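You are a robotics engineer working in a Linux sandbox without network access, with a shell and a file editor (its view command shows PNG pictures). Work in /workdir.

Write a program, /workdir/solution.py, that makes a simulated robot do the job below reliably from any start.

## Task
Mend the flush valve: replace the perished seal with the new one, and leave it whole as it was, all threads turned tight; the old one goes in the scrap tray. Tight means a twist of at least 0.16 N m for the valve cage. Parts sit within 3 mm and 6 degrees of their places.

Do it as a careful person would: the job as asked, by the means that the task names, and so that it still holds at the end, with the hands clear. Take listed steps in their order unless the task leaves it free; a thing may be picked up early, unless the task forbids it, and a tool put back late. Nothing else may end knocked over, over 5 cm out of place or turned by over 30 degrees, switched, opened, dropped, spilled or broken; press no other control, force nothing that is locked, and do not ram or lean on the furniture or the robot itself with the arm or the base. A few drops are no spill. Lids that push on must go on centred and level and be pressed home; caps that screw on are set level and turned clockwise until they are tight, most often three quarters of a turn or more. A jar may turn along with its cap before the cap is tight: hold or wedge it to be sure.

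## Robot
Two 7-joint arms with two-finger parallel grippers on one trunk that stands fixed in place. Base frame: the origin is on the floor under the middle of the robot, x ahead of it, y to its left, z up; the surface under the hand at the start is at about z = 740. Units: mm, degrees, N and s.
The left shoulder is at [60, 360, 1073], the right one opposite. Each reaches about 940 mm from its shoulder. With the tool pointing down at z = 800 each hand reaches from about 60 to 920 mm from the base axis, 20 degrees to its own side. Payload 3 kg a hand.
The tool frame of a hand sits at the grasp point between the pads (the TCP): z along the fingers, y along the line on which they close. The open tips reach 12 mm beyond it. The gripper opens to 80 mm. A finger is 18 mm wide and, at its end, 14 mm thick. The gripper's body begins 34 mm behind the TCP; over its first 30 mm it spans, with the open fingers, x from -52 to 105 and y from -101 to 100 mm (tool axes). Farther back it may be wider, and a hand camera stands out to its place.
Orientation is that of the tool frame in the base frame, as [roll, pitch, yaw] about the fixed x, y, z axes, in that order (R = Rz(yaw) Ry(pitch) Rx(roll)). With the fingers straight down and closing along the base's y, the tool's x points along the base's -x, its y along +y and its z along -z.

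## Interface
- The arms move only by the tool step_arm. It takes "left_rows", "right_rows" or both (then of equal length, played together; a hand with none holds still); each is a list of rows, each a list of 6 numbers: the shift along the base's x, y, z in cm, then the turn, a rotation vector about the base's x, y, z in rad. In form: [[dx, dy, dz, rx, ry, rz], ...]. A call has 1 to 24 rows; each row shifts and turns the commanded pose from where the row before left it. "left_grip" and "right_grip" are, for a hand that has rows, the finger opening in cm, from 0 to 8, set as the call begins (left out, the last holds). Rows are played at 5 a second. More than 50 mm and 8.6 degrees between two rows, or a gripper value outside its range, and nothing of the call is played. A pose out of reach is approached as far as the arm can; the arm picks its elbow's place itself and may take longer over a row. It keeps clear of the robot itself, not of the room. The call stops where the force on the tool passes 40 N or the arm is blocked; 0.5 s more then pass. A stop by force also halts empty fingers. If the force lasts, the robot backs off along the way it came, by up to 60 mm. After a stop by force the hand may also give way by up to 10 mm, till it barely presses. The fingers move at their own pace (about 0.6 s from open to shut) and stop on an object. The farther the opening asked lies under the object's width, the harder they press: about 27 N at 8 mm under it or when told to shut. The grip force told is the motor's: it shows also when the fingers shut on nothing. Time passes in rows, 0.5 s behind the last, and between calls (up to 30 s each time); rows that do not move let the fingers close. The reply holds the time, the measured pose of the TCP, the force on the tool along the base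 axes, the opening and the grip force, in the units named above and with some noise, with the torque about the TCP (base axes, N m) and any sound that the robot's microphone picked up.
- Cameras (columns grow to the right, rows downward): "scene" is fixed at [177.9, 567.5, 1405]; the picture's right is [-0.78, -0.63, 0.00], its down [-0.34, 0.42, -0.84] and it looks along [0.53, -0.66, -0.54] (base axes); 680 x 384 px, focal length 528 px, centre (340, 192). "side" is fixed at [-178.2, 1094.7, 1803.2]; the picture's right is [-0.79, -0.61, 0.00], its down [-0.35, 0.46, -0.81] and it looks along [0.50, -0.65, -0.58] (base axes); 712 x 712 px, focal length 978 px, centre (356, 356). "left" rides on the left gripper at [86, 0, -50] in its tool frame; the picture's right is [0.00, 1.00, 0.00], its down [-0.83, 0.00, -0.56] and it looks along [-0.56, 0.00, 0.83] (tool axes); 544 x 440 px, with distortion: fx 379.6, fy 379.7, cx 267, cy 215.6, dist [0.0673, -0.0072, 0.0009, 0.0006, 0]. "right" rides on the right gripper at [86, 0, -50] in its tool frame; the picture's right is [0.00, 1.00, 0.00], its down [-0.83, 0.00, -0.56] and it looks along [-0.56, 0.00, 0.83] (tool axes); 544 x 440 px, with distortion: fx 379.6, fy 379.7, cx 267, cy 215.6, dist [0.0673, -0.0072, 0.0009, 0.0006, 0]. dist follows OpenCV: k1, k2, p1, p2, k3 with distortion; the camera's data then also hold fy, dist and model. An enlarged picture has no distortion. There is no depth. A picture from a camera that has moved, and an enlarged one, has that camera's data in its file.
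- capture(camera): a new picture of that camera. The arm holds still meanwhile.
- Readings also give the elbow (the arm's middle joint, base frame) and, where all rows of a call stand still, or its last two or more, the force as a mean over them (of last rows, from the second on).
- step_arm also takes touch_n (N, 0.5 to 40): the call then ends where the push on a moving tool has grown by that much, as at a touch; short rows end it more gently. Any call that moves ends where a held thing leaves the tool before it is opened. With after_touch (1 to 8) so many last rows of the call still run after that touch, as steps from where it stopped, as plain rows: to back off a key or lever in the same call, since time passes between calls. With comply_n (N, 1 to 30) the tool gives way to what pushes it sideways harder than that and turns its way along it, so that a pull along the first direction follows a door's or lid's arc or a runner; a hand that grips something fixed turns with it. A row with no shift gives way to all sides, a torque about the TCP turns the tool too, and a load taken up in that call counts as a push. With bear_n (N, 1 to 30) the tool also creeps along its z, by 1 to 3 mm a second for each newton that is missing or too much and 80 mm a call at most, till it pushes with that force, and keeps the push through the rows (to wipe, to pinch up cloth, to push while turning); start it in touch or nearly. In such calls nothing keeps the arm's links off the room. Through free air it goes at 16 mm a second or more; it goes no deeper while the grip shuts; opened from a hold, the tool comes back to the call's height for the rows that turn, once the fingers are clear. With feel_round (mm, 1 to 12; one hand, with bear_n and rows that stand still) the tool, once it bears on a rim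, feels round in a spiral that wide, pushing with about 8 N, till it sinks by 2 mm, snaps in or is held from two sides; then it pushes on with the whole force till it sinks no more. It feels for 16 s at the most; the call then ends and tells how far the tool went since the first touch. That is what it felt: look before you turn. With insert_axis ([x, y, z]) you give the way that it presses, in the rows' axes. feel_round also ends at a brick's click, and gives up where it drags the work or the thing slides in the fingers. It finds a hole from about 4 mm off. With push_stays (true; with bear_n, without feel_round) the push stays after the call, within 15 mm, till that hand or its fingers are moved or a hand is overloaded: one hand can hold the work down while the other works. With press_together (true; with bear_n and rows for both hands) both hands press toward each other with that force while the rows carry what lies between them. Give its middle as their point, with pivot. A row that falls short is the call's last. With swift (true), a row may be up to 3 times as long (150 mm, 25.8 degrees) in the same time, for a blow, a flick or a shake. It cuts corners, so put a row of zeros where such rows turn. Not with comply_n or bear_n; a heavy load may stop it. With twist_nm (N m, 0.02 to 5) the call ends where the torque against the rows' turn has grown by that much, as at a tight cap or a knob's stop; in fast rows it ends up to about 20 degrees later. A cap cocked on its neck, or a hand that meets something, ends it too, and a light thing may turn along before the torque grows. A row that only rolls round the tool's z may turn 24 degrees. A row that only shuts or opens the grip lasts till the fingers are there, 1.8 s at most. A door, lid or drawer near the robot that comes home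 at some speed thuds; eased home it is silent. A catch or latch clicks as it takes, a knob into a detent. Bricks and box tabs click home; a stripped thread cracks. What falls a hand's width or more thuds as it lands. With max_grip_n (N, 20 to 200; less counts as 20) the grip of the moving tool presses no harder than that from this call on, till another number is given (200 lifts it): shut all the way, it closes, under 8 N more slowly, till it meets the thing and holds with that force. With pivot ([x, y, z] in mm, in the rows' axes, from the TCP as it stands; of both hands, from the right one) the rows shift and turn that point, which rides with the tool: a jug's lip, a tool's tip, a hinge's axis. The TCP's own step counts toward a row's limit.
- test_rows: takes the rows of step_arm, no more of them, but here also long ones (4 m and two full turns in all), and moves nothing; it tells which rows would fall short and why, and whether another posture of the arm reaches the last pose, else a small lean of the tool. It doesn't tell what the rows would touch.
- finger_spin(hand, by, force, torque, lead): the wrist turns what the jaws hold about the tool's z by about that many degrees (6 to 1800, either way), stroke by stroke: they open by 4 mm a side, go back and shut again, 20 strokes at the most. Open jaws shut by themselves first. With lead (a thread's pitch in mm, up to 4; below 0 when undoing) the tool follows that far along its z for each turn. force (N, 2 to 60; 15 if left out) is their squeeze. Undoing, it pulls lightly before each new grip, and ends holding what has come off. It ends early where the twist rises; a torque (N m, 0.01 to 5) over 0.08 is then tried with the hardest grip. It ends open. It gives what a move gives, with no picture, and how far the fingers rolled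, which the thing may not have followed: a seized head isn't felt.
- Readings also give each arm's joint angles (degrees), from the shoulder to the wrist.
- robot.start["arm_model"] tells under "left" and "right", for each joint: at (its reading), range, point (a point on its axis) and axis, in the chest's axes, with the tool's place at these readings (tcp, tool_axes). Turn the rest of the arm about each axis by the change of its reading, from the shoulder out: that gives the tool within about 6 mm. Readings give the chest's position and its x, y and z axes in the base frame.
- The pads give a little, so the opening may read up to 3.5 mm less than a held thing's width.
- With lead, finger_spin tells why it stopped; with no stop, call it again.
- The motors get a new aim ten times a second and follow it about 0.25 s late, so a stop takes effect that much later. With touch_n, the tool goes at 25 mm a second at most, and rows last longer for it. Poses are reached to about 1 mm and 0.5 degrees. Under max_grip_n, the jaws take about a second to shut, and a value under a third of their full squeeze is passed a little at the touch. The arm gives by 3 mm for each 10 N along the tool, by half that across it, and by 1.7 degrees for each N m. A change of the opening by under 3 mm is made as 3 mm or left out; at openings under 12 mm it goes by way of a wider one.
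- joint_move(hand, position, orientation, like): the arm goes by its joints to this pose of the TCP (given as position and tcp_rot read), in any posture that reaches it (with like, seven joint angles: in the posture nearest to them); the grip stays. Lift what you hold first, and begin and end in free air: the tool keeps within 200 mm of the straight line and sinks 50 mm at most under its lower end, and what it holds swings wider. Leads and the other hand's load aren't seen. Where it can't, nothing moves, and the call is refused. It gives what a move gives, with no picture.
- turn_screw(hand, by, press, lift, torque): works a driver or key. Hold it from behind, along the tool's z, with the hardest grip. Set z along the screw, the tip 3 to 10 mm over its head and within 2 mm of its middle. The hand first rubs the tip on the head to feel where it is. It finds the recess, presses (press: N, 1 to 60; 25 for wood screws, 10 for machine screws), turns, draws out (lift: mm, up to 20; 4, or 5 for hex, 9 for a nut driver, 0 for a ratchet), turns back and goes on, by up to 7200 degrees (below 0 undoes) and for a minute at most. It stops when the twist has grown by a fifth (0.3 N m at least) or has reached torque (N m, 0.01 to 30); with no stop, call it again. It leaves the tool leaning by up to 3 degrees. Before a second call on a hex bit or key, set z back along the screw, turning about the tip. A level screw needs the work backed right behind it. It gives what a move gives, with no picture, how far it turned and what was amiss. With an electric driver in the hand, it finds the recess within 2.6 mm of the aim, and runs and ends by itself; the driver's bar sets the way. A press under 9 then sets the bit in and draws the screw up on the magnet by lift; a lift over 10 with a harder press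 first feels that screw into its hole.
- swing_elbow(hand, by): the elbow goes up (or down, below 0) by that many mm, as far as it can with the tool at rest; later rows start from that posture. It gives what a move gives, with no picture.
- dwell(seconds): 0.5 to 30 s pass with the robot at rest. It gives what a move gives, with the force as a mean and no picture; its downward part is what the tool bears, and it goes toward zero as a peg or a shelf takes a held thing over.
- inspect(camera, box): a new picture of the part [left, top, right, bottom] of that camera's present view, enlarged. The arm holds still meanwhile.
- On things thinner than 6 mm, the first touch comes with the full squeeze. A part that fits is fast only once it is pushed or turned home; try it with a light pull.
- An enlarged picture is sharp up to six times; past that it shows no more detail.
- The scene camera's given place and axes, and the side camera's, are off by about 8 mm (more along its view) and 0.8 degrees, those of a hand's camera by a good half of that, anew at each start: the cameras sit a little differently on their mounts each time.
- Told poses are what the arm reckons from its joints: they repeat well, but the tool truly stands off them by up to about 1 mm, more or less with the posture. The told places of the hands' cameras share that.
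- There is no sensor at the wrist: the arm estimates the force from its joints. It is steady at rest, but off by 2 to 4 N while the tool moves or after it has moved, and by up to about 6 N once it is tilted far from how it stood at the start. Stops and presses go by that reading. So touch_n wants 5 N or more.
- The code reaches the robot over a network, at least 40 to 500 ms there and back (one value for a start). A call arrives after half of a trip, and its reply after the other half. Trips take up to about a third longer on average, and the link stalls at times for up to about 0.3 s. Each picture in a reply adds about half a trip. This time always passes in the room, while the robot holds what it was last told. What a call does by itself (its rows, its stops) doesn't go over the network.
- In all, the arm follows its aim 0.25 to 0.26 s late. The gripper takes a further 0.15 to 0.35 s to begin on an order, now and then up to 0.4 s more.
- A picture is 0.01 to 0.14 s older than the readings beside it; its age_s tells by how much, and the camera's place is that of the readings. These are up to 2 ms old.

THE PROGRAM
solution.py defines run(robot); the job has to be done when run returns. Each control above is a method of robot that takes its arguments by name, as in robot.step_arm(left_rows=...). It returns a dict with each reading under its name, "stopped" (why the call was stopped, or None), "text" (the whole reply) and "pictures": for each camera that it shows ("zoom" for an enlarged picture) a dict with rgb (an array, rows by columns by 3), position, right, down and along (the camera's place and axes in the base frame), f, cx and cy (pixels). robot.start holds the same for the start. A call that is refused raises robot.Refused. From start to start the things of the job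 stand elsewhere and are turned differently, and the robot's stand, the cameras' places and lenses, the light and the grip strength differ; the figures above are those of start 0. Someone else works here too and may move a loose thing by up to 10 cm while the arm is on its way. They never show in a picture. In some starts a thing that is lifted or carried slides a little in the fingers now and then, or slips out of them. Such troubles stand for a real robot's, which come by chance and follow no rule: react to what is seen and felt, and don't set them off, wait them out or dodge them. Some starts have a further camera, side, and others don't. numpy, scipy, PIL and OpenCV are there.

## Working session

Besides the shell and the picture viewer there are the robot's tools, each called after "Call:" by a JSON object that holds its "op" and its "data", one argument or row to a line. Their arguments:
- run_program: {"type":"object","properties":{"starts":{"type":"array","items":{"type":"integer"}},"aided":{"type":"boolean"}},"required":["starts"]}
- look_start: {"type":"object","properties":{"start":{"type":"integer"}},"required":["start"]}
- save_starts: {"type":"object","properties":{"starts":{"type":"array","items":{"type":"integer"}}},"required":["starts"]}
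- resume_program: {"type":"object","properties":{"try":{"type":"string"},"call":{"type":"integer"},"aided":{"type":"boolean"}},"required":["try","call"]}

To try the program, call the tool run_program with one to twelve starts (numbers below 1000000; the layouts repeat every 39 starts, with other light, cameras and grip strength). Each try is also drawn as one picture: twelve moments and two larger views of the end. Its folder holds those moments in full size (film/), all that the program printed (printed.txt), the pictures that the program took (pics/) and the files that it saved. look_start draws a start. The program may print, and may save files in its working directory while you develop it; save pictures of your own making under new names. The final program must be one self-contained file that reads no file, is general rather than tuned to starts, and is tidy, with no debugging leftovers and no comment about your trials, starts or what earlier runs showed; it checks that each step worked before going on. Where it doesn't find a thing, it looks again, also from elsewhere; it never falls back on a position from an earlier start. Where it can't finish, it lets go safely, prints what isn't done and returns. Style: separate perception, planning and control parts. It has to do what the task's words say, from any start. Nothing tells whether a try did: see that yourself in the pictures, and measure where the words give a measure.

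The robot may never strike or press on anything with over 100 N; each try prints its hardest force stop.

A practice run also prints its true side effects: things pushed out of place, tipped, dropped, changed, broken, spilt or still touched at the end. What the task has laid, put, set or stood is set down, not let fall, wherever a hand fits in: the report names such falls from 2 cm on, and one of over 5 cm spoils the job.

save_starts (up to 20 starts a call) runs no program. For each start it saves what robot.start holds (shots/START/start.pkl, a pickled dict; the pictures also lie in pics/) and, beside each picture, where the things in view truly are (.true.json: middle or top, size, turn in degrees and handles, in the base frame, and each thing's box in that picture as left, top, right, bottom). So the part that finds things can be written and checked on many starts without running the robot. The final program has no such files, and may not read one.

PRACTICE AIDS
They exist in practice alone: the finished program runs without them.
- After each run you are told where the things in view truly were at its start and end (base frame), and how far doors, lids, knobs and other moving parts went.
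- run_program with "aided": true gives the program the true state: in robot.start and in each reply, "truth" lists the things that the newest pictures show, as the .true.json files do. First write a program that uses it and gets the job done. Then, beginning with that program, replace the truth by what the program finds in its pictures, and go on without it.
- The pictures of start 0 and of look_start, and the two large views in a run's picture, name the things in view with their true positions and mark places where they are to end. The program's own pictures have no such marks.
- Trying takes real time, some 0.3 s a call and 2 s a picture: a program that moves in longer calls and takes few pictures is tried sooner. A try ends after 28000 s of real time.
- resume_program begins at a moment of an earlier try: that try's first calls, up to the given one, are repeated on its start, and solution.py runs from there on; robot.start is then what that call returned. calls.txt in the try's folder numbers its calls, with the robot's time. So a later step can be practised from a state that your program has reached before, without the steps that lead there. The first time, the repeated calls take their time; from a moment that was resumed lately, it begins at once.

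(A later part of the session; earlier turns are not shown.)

```bash
cd /workdir && ls && cat lib0.py && cat aided_body.py && cat show.py && cat pr.sh && cat kin.py
```

```text
aided_body.py
kin.py
lib0.py
list.py
mk.sh
mont.py
pics
pr.sh
runs
shots
show.py
solution.py
start0
t1.py
t2.py
t3.py
import numpy as np, cv2, pickle
from scipy.spatial.transform import Rotation as Ro
np.set_printoptions(precision=2,suppress=True,linewidth=200)
class B:
    def __init__(s,robot):
        s.robot=robot; s.r=robot.start; s.n=0; s.cmd={h:s.pose(h) for h in ('left','right')}
    def pose(s,h):
        return np.array(s.r[h+'_position']), Ro.from_euler('xyz',s.r[h+'_tcp_rot'],degrees=True)
    def rep(s,h,tag=''):
        r=s.r
        extra=[l for l in r['text'].split('\n') if not l.startswith(('left','right','chest','time','stops so far'))]
        p,R=s.pose(h); M=R.as_matrix(); hd=np.degrees(np.arctan2(-M[0,1],M[1,1])); tl=np.degrees(np.arccos(-M[2,2]))
        print(f"[{s.n}] {tag} t={r['time']} {h[0]} p={r[h+'_position']} yd={hd:.1f} tl={tl:.1f} F={r[h+'_force']} M={r[h+'_moment']} w={r[h+'_width']} g={r[h+'_grasp_force']} {' | '.join(extra)[:300]}",s.tr())
    watch=()
    def tr(s):
        t=s.r.get('truth') or []
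        if isinstance(t,dict): t=t.get('things',t)
        return ' '.join(f"{x['name'].split()[0][:3]}{x['name'].split()[-1][:4]}{x.get('centre')}y{x.get('yaw')}t{x.get('tilt')}".replace('.0','').replace(' ','') for x in t if x['name'] in s.watch)
    def step(s,h,rows,grip=None,tag='',quiet=False,**kw):
        kw[h+'_rows']=[[float(x) for x in r] for r in rows]
        if grip is not None: kw[h+'_grip']=grip/10
        s.r=s.robot.step_arm(**kw); s.n+=1
        p,R=s.cmd[h]
        for r in rows: p=p+10*np.array(r[:3]); R=Ro.from_rotvec(r[3:])*R
        s.cmd[h]=s.pose(h) if (s.r['stopped'] or 'bear_n' in kw or 'comply_n' in kw) else (p,R)
        if not quiet or s.r['stopped']: s.rep(h,tag)
        return s.r
    def go(s,h,p,R=None,grip=None,v=40,w=8,tag='',quiet=False,**kw):
        p0,R0=s.cmd[h]
        if R is None: R=R0
        dp=np.array(p)-p0; rv=(R*R0.inv()).as_rotvec()
        n=int(max(np.linalg.norm(dp)/v,np.degrees(np.linalg.norm(rv))/w))+1
        row=list(dp/10/n)+list(rv/n)
        while n>0:
            k=min(n,24); n-=k
            s.step(h,[row]*k,grip,tag,quiet=quiet or n>0,**kw)
            if s.r['stopped']: break
        return s.r
    def rel(s,h,d,rv=(0,0,0),n=1,**kw):
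        return s.step(h,[list(np.array(d)/10/n)+list(np.radians(rv)/n)]*n,**kw)
    def grip(s,h,w,**kw):
        return s.step(h,[[0]*6],w,**kw)
    def call(s,name,h=None,**kw):
        r=getattr(s.robot,name)(**kw); s.n+=1
        if 'left_position' in r: s.r=r
        if name=='joint_move': s.cmd[h]=s.pose(h)
        if h: s.rep(h,name)
        return r
    def cap(s,cam,names=None):
        r=s.call('capture',camera=cam)
        s.truth(r,names)
        return r
    def truth(s,r,names=None):
        t=r.get('truth')
        if t:
            if isinstance(t,dict): t=t.get('things',t)
            print('   truth:','; '.join(f"{x['name']} {x.get('centre')} y{x.get('yaw')} t{x.get('tilt')}" for x in t if x['name'] not in('scrap tray','leaflet','tool box','tool box lid') and x['name'] in s.watch))
    def joints(s,h): print('   joints',h,s.r[h+'_joint angles'],'elbow',s.r[h+'_elbow'])
    def view(s,h,target,along,dist,up=(0,0,1)):
        R=camR(along,up); a=np.array(along,float); a/=np.linalg.norm(a)
        return s.go(h,np.array(target)-a*dist-R.apply([86,0,-50]),R)
def camR(along,up=(0,0,1)):
    a=np.array(along,float); a/=np.linalg.norm(a)
    d=np.array(up,float); d-=a*(d@a); d/=np.linalg.norm(d)
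    C=np.array([np.cross(d,a),d,a]).T
    T=np.array([[0,1,0],[-0.8273,0,-0.5618],[-0.5618,0,0.8273]]).T
    return Ro.from_matrix(C@T.T)
def toolR(yaw,tilt=0,flip=False):
    """tilt from straight down toward the heading yaw; flip: camera on the far/top side"""
    R=Ro.from_euler('z',yaw,degrees=True)*Ro.from_euler('y',-tilt,degrees=True)*Ro.from_euler('y',180,degrees=True)
    return R*Ro.from_euler('z',180,degrees=True) if flip else R
def side(V,yaw,z,back=0):
    d=np.array([np.cos(np.radians(yaw)),np.sin(np.radians(yaw)),0])
    return V+[0,0,z]-d*back, toolR(yaw,90,True)
import warnings; warnings.simplefilter('ignore')
def T(b,name):
    t=b.r['truth']
    if isinstance(t,dict): t=t.get('things',t)
    for x in t:
        if x['name']==name: return np.array(x.get('centre',x.get('top')))
def jm(b,h,p,R,like):
    b.call('joint_move',h,hand=h,position=[float(x) for x in p],orientation=[float(x) for x in R.as_euler('xyz',degrees=True)],like=like)
    b.joints(h)
def run(robot):
    b=B(robot); b.watch=['valve cage','lift tube']
    V=T(b,'valve cage')*[1,1,0]; S=T(b,'new seal'); TR=T(b,'scrap tray')
    home={h:b.pose(h) for h in ('left','right')}; qh={h:b.r[h+'_joint angles'] for h in home}
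    al=np.degrees(np.arctan2(V[1]-360,V[0]-60)); y0=al-55; y1=al-8
    QL=[-15,40,40,110,115,50,10]; QR=[60,15,-18,125,-125,60,-28]
    b.go('right',[450,-400,1100],toolR(0))
    def left_in():
        jm(b,'left',*side(V,al-35,1040,110),QL)
        b.go('left',*side(V,al-35,848,90),v=30)
        b.go('left',*side(V,al-35,848,0),v=12,grip=78)
    def left_out():
        b.go('left',*side(V,al-35,848,0),grip=78,quiet=True)
        b.go('left',*side(V,al-35,848,90),v=20)
        b.go('left',*side(V,al-35,1040,110),v=30)
        jm(b,'left',[V[0]-120,V[1]+200,1050],toolR(-45),[0,20,0,100,0,60,45])
    left_in()
    for i in range(16):
        b.go('left',*side(V,y0,848),grip=72,quiet=True)
        b.grip('left',0,quiet=True)
        b.rel('left',[0,0,0.5],[0,0,47],n=7,quiet=i>0); 
        if i==0: b.joints('left')
        if i>=10:
            z=b.pose('left')[0][2]
            b.step('left',[[0,0,0.15,0,0,0]]*2+[[0]*6]*2,tag=f'pull{i}')
            free=b.pose('left')[0][2]-z>1.5
            b.rel('left',[0,0,-3],n=2,quiet=True)
            if free: break
        b.grip('left',72,quiet=True)
    b.grip('left',78)
    left_out()
    jm(b,'right',*side(V,0,1040,110),QR)
    b.go('right',*side(V,0,904,90),v=30)
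    b.go('right',*side(V,0,904,0),v=12,grip=60); b.joints('right')
    b.grip('right',0)
    b.go('right',*side(V,0,966),v=8,tag='lift')
    b.go('right',*side(V+[-125,0,0],-5,966),v=15)
    P=V+[-140,-180,0]
    b.go('right',*side(P,-15,966),v=15); b.joints('right')
    b.go('right',*side(P,-15,884),v=10,tag='parked')
    b.watch=['perished seal','new seal','lift tube']
    tilt=15 if np.hypot(V[0]-60,V[1]-360)>790 else 0
    Rv=toolR(-55,tilt)
    b.go('left',V+[0,0,960],Rv); b.joints('left')
    b.cap('left')
    b.go('left',V+[0,0,807],Rv,v=15,grip=72)
    b.grip('left',51,quiet=True); b.grip('left',51)
    b.go('left',V+[0,0,830],Rv,v=5)
    b.go('left',V+[0,0,830],Rv,v=5)
    cands=[V+[-140,10,0],V+[-140,120,0]]
    G=max(cands,key=lambda c:min(np.linalg.norm((c-S)[:2]),130))
    b.go('left',G+[0,0,830],Rv,v=15)
    b.go('left',G+[0,0,754.5],Rv,v=10)
    b.grip('left',66,tag='staged')
    b.go('left',G+[0,0,960],Rv)
    Rs=toolR(-45,tilt)
    b.go('left',[S[0],S[1],960],Rs)
    b.cap('left'); S2=T(b,'new seal')
    if S2 is not None and np.linalg.norm(S2-S)>3: print('MOVED',S,S2); S=S2
    b.go('left',[S[0],S[1],830],Rs)
    b.cap('left'); S2=T(b,'new seal')
    if S2 is not None and np.linalg.norm(S2-S)>3: print('MOVED',S,S2); S=S2
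    b.go('left',[S[0],S[1],790],Rs)
    b.go('left',[S[0],S[1],754.5],Rs,v=8,grip=72)
    b.grip('left',53,quiet=True); b.grip('left',53)
    b.go('left',[S[0],S[1],835],Rs,v=10)
    b.go('left',V+[0,0,835],Rv,v=15)
    b.cap('left')
    b.go('left',V+[0,0,822],Rv,v=5)
    b.go('left',V+[0,0,810.5],Rv,v=2,touch_n=6)
    b.grip('left',66,tag='fitted')
    b.go('left',V+[0,0,960],Rv)
    b.watch=['valve cage','lift tube','new seal']
    b.go('left',V+[-60,200,980],Rv)
    b.view('left',V+[0,0,830],[0.3,-0.8,-0.5],280)
    b.go('right',*side(P,-15,966),v=10)
    b.go('right',*side(V+[-125,0,0],-5,966),v=15)
    b.go('right',*side(V,0,966),v=15)
    b.cap('left')
    b.go('right',*side(V,0,935),v=5,touch_n=8)
    b.go('right',*side(V,0,918),v=3,touch_n=8)
    b.go('right',*side(V,0,903),v=3,touch_n=8)
    b.grip('right',60,tag='stack back')
    b.go('right',*side(V,0,904,90),v=15)
    b.cap('left')
    b.go('right',*side(V,0,1040,110),v=30)
    jm(b,'right',[450,-400,1100],toolR(0),qh['right'])
    b.go('left',[V[0]-120,V[1]+200,1050],toolR(-45))
    left_in()
    b.watch=['valve cage']
    for i in range(22):
        b.go('left',*side(V,y1+3,848),grip=72,quiet=True)
        b.go('left',*side(V,y1,848),quiet=True)
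        b.grip('left',0,quiet=i>0)
        b.rel('left',[0,0,-0.7],[0,0,-46],n=20,twist_nm=0.5,tag=f'tight{i}')
        if b.r['stopped']:
            b.step('left',[[0,0,0,0,0,np.radians(-1)]]*3+[[0]*6]*3,tag='proof')
            m=b.r['left_moment'][2]
            b.step('left',[[0]*6]*6,grip=72)
            print('twist',m-b.r['left_moment'][2])
            if m-b.r['left_moment'][2]>0.3: break
        b.grip('left',72,quiet=True)
    left_out()
    b.watch=['perished seal']
    b.go('left',[500,400,1100],toolR(0))
    b.go('right',G+[0,0,900],toolR(0))
    b.cap('right'); G=T(b,'perished seal')*[1,1,0]
    b.go('right',G+[0,0,754],toolR(0),v=15,grip=72)
    b.grip('right',52,quiet=True); b.grip('right',52)
    b.go('right',G+[0,0,800],v=10)
    b.go('right',[G[0],TR[1],800],v=15)
    b.go('right',[TR[0],TR[1],800],v=15)
    b.go('right',[TR[0],TR[1],758.5],v=10)
    b.grip('right',66)
    b.go('right',[TR[0],TR[1],950])
    b.cap('scene')
import cv2,numpy as np,glob,sys
# show.py run idx... : montage of the run's pictures (indices into sorted list after start pics); hand pictures turned upright with r
run=sorted(glob.glob(f'runs/{sys.argv[1]}*'))[-1]
fs=[f for f in sorted(glob.glob(run+'/pics/*.png')) if '/000_' not in f]
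args=sys.argv[2:]
rot='r' in args; args=[a for a in args if a!='r']
cols=3; W=600
for a in args:
    if a.startswith('c'): cols=int(a[1:])
    if a.startswith('w'): W=int(a[1:])
idx=[int(a) for a in args if a.lstrip('-').isdigit()] or range(len(fs))
ims=[]
for i in idx:
    im=cv2.imread(fs[i]); 
    if rot: im=im[::-1,::-1]
    im=cv2.resize(im,(W,int(W*440/544)),interpolation=cv2.INTER_CUBIC)
    cv2.putText(im,fs[i].split('/')[-1][:-4],(5,20),0,0.6,(0,0,255),2); ims.append(im)
cols=min(cols,len(ims))
while len(ims)%cols: ims.append(ims[0]*0)
cv2.imwrite('/tmp/a.png',np.vstack([np.hstack(ims[i:i+cols]) for i in range(0,len(ims),cols)]))
print(len(fs),[fs[i].split('/')[-1] for i in idx])
#!/bin/bash
grep -v truth: $(ls -d runs/$1* | tail -1)/printed.txt | sed 's/; the commanded[a-z ,'"'"']*//; s/ t=[0-9.]*//; s/stopped in row/STOP/; s/the force on the tool changed by as much as was asked/touch/; s/(\(left\|right\) hand)://; s/, /,/g'
import numpy as np, pickle
from scipy.spatial.transform import Rotation as Ro
from lib0 import toolR
def rot(a,t):
    K=np.array([[0,-a[2],a[1]],[a[2],0,-a[0]],[-a[1],a[0],0]])
    return np.eye(3)+np.sin(t)*K+(1-np.cos(t))*K@K
class Kin:
    def __init__(s,start,h):
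        m=start['arm_model'][h]; c=np.array(start['chest position'])
        s.at=np.array(m['at']); s.rng=np.array(m['range']); s.P=np.array(m['point'])+c
        s.A=np.array(m['axis']); s.A/=np.linalg.norm(s.A,axis=1)[:,None]
        s.tcp=np.array(m['tcp'])+c; s.R=np.array(m['tool_axes']).T
    def fk(s,q):
        R=np.eye(3); t=np.zeros(3); P=[];A=[]
        for i in range(7):
            P.append(R@s.P[i]+t); A.append(R@s.A[i])
            Q=rot(s.A[i],np.radians(q[i]-s.at[i]))
            t=t+R@(s.P[i]-Q@s.P[i]); R=R@Q
        return R@s.tcp+t,R@s.R,np.array(P),np.array(A)
    def ik(s,p,R,q,it=60,margin=3):
        q=np.array(q,float)
        for _ in range(it):
            t,Q,P,A=s.fk(q)
            e=np.r_[(p-t)/300,Ro.from_matrix(R@Q.T).as_rotvec()]
            if np.linalg.norm(e)<1e-3: return q
            J=np.vstack([np.cross(A,t-P).T/300,A.T])
            dq=J.T@np.linalg.solve(J@J.T+1e-3*np.eye(6),e)
            dq*=min(1,0.3/np.abs(dq).max())
            q=np.clip(q+np.degrees(dq),s.rng[:,0]+margin,s.rng[:,1]-margin)
        return None
```

```bash
cd /workdir && cat solution.py | tail -80 && ls runs/ && ls runs/015_start7 runs/015_start7/pics && cat runs/015_start7/pics/$(ls runs/015_start7/pics | grep json | sed -n 6p) && nproc && free -g
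```

```text
        if R is None: R=R0
        dp=np.array(p)-p0; rv=(R*R0.inv()).as_rotvec()
        n=int(max(np.linalg.norm(dp)/v,np.degrees(np.linalg.norm(rv))/w))+1
        row=list(dp/10/n)+list(rv/n)
        while n>0:
            k=min(n,24); n-=k
            s.step(h,[row]*k,grip,tag,quiet=quiet or n>0,**kw)
            if s.r['stopped']: break
        return s.r
    def rel(s,h,d,rv=(0,0,0),n=1,**kw):
        return s.step(h,[list(np.array(d)/10/n)+list(np.radians(rv)/n)]*n,**kw)
    def grip(s,h,w,**kw):
        return s.step(h,[[0]*6],w,**kw)
    def call(s,name,h=None,**kw):
        r=getattr(s.robot,name)(**kw); s.n+=1
        if 'left_position' in r: s.r=r
        if name=='joint_move': s.cmd[h]=s.pose(h)
        if h: s.rep(h,name)
        return r
    def cap(s,cam,names=None):
        r=s.call('capture',camera=cam)
        s.truth(r,names)
        return r
    def truth(s,r,names=None):
        t=r.get('truth')
        if t:
            if isinstance(t,dict): t=t.get('things',t)
            print('   truth:','; '.join(f"{x['name']} {x.get('centre')} y{x.get('yaw')} t{x.get('tilt')}" for x in t if x['name'] not in('scrap tray','leaflet','tool box','tool box lid') and x['name'] in s.watch))
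    def joints(s,h): print('   joints',h,s.r[h+'_joint angles'],'elbow',s.r[h+'_elbow'])
    def view(s,h,target,along,dist,up=(0,0,1)):
        R=camR(along,up); a=np.array(along,float); a/=np.linalg.norm(a)
        return s.go(h,np.array(target)-a*dist-R.apply([86,0,-50]),R)
def camR(along,up=(0,0,1)):
    a=np.array(along,float); a/=np.linalg.norm(a)
    d=np.array(up,float); d-=a*(d@a); d/=np.linalg.norm(d)
    C=np.array([np.cross(d,a),d,a]).T
    T=np.array([[0,1,0],[-0.8273,0,-0.5618],[-0.5618,0,0.8273]]).T
    return Ro.from_matrix(C@T.T)
def toolR(yaw,tilt=0,flip=False):
    """tilt from straight down toward the heading yaw; flip: camera on the far/top side"""
    R=Ro.from_euler('z',yaw,degrees=True)*Ro.from_euler('y',-tilt,degrees=True)*Ro.from_euler('y',180,degrees=True)
    return R*Ro.from_euler('z',180,degrees=True) if flip else R
def side(V,yaw,z,back=0):
    d=np.array([np.cos(np.radians(yaw)),np.sin(np.radians(yaw)),0])
    return V+[0,0,z]-d*back, toolR(yaw,90,True)
import warnings; warnings.simplefilter('ignore')
def T(b,name):
    t=b.r['truth']
    if isinstance(t,dict): t=t.get('things',t)
    for x in t:
        if x['name']==name: return np.array(x.get('centre',x.get('top')))
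def both(b,tl,tr):
    rows={};n=1
    for h,(p,R) in (('left',tl),('right',tr)):
        p0,R0=b.cmd[h]; rows[h]=np.r_[(p-p0)/10,(R*R0.inv()).as_rotvec()]
        n=max(n,int(max(np.linalg.norm(p-p0)/45,np.degrees(np.linalg.norm(rows[h][3:]))/8.3))+1); b.cmd[h]=(p,R)
    b.r=b.robot.step_arm(**{h+'_rows':[list(map(float,r/n))]*n for h,r in rows.items()}); b.rep('left'); b.rep('right')
def aim(P,yaw,tilt,inTool):
    R=toolR(yaw,tilt); return P-R.apply(inTool),R
def run(robot):
    b=B(robot); b.watch=['new seal']
    V=T(b,'valve cage')*[1,1,0]; S=T(b,'new seal'); G=V+[0,0,874]
    al=np.degrees(np.arctan2(V[1]-360,V[0]-60))
    both(b,aim(V+[0,90,740],0,-10,[-120,0,380]),aim(G,35,25,[-60,0,270]))
    b.cap('left'); b.cap('right')
    both(b,aim(G,al+40,12,[-20,25,125]),aim(V+[-25,-270,740],0,0,[-100,0,280]))
    b.cap('left'); b.cap('right')
    b.go('left',*aim(G,al-5,10,[-70,-30,110]),v=45); b.cap('left')
    b.go('left',*aim(G,al-55,12,[0,0,120]),v=45); b.cap('left')
    S2=T(b,'new seal')
    if S2 is not None and np.linalg.norm(S2-S)>3: print('MOVED',S,S2); S=S2
    if S[1]-V[1]<130 and S[0]-V[0]>-150: return
    R=toolR(-20 if S[1]-V[1]>130 else -80,12 if np.hypot(S[0]-60,S[1]-360)>780 else 0)
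    b.go('left',[S[0],S[1],980],R,v=45)
    b.go('left',[S[0],S[1],830],R,v=45); b.cap('left')
    S2=T(b,'new seal')
    if S2 is not None and np.linalg.norm(S2-S)>3: print('MOVED',S,S2); S=S2; b.go('left',[S[0],S[1],830],R)
    b.go('left',[S[0],S[1],754.5],R,v=20,grip=72); b.cap('left')
    b.step('left',[[0]*6]+[[0,0,1,0,0,0]]*7,grip=53); b.cap('left')
    b.rel('left',[-60,100,0],n=6); b.rel('left',[60,-100,0],n=6); b.cap('left')
003_start0
004_start0
005_start0
006_start0
007_start0
008_start0
009_start0
010_start0
011_start0
012_start0
013_start0
014_start0
015_start11
015_start12
015_start15
015_start18
015_start23
015_start25
015_start27
015_start7
runs/015_start7:
calls.txt
film
film.png
pics
printed.txt
solution.py

runs/015_start7/pics:
000_left.json
000_left.png
000_right.json
000_right.png
000_scene.json
000_scene.png
000_side.json
000_side.png
002_left.json
002_left.png
003_right.json
003_right.png
006_left.json
006_left.png
007_right.json
007_right.png
009_left.json
009_left.png
011_left.json
011_left.png
015_left.json
015_left.png
017_left.json
017_left.png
020_left.json
020_left.png
023_left.json
023_left.png
{"position": [540.6, -223.1, 1104.6], "right": [-0.5712, 0.8208, 0.0001], "down": [0.4215, 0.2932, 0.8581], "along": [0.7043, 0.4903, -0.5134], "f": 379.6, "cx": 267.0, "cy": 215.6, "fy": 379.7, "dist": [0.0673, -0.0072, 0.0009, 0.0006, 0], "model": "radial", "age_s": 0.119}2
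               total        used        free      shared  buff/cache   available
Mem:               3           0           3           0           0           3
Swap:              0           0           0
```

```bash
cd /workdir && python3 - <<'E'
import cv2,glob,numpy as np
for s in (7,15):
    fs=sorted(glob.glob(f'runs/015_start{s}/pics/*.png'))
    ims=[]
    for f in fs:
        if 'scene' in f or 'side' in f: continue
        im=cv2.imread(f); cv2.putText(im,f.split('/')[-1][:-4],(5,20),0,0.6,(0,0,255),2); ims.append(im)
    while len(ims)%4: ims.append(ims[0]*0)
    cv2.imwrite(f'/tmp/m{s}.png',np.vstack([np.hstack(ims[i:i+4]) for i in range(0,len(ims),4)]))
E
cat runs/015_start7/printed.txt | cut -c1-260
```

```text
[0]  t=2.4 l p=[700.7, 30.2, 1134.0] yd=0.2 tl=9.3 F=[-4.8, 1.5, 1.2] M=[0.01, -0.67, 0.03] w=80.0 g=0.0  newseal[770,97,744]y94t0
[0]  t=2.4 r p=[622.5, -166.9, 1094.2] yd=34.8 tl=24.8 F=[0.8, 0.6, -0.1] M=[0.02, 0.21, -0.05] w=80.0 g=0.0  newseal[770,97,744]y94t0
   truth: new seal [770.0, 97.0, 744.0] y94.0 t0
   truth: new seal [770.0, 97.0, 744.0] y94.0 t0
[2]  t=5.5 l p=[711.5, -90.7, 990.5] yd=8.5 tl=12.5 F=[-2.7, 0.0, -0.9] M=[0.06, -0.44, 0.11] w=80.0 g=0.1  newseal[770,97,744]y94t0
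[2]  t=5.5 r p=[635.4, -339.4, 1021.0] yd=0.2 tl=0.3 F=[1.0, 0.9, -0.2] M=[-0.12, 0.13, 0.05] w=80.0 g=0.1  newseal[770,97,744]y94t0
   truth: new seal [770.0, 97.0, 744.0] y94.0 t0
   truth: new seal [770.0, 97.0, 744.0] y94.0 t0
[5]  t=7.7 l p=[700.3, 17.4, 968.6] yd=-36.7 tl=10.5 F=[-2.1, -0.3, 1.7] M=[0.07, -0.22, 0.16] w=80.0 g=0.0  newseal[770,97,744]y94t0
   truth: new seal [770.0, 97.0, 744.0] y94.0 t0
[7]  t=10.1 l p=[751.2, -34.3, 989.3] yd=-86.4 tl=12.7 F=[-1.7, 1.4, 0.0] M=[-0.14, -0.24, 0.13] w=80.0 g=0.1  newseal[770,97,744]y94t0
   truth: new seal [770.0, 97.0, 744.0] y94.0 t0
[9]  t=12.9 l p=[762.5, 107.2, 977.5] yd=-20.0 tl=0.7 F=[-2.7, 1.2, -0.3] M=[-0.15, -0.43, 0.04] w=80.0 g=0.0  newseal[770,97,744]y94t0
[10]  t=14.3 l p=[763.2, 107.9, 828.7] yd=-20.0 tl=0.8 F=[-3.6, 0.6, -0.5] M=[-0.11, -0.47, 0.06] w=80.0 g=0.1  newseal[770,97,744]y94t0
   truth: new seal [770.0, 97.0, 744.0] y94.0 t0
[12]  t=15.9 l p=[762.6, 108.1, 752.4] yd=-20.0 tl=0.7 F=[-2.7, 1.1, 0.5] M=[-0.05, -0.37, 0.01] w=72.0 g=0.0  newseal[770,97,744]y94t0
   truth: new seal [770.0, 97.0, 744.0] y94.0 t0
[14]  t=19.0 l p=[762.6, 107.9, 822.5] yd=-20.0 tl=0.6 F=[-2.7, 1.7, -1.2] M=[-0.09, -0.41, -0.02] w=54.0 g=0.0  newseal[774,104,744]y93t0
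   truth: new seal [774.0, 104.0, 744.0] y93.0 t0
[16]  t=21.1 l p=[702.9, 207.7, 821.9] yd=-20.0 tl=0.7 F=[-4.4, 0.3, -1.1] M=[0.04, -0.51, -0.08] w=54.0 g=0.0  newseal[774,104,744]y93t0
[17]  t=22.9 l p=[762.5, 107.8, 821.5] yd=-20.0 tl=0.5 F=[-2.5, 1.2, -0.9] M=[-0.21, -0.29, 0.02] w=54.0 g=0.0  newseal[774,104,744]y93t0
   truth: new seal [774.0, 104.0, 744.0] y93.0 t0
```

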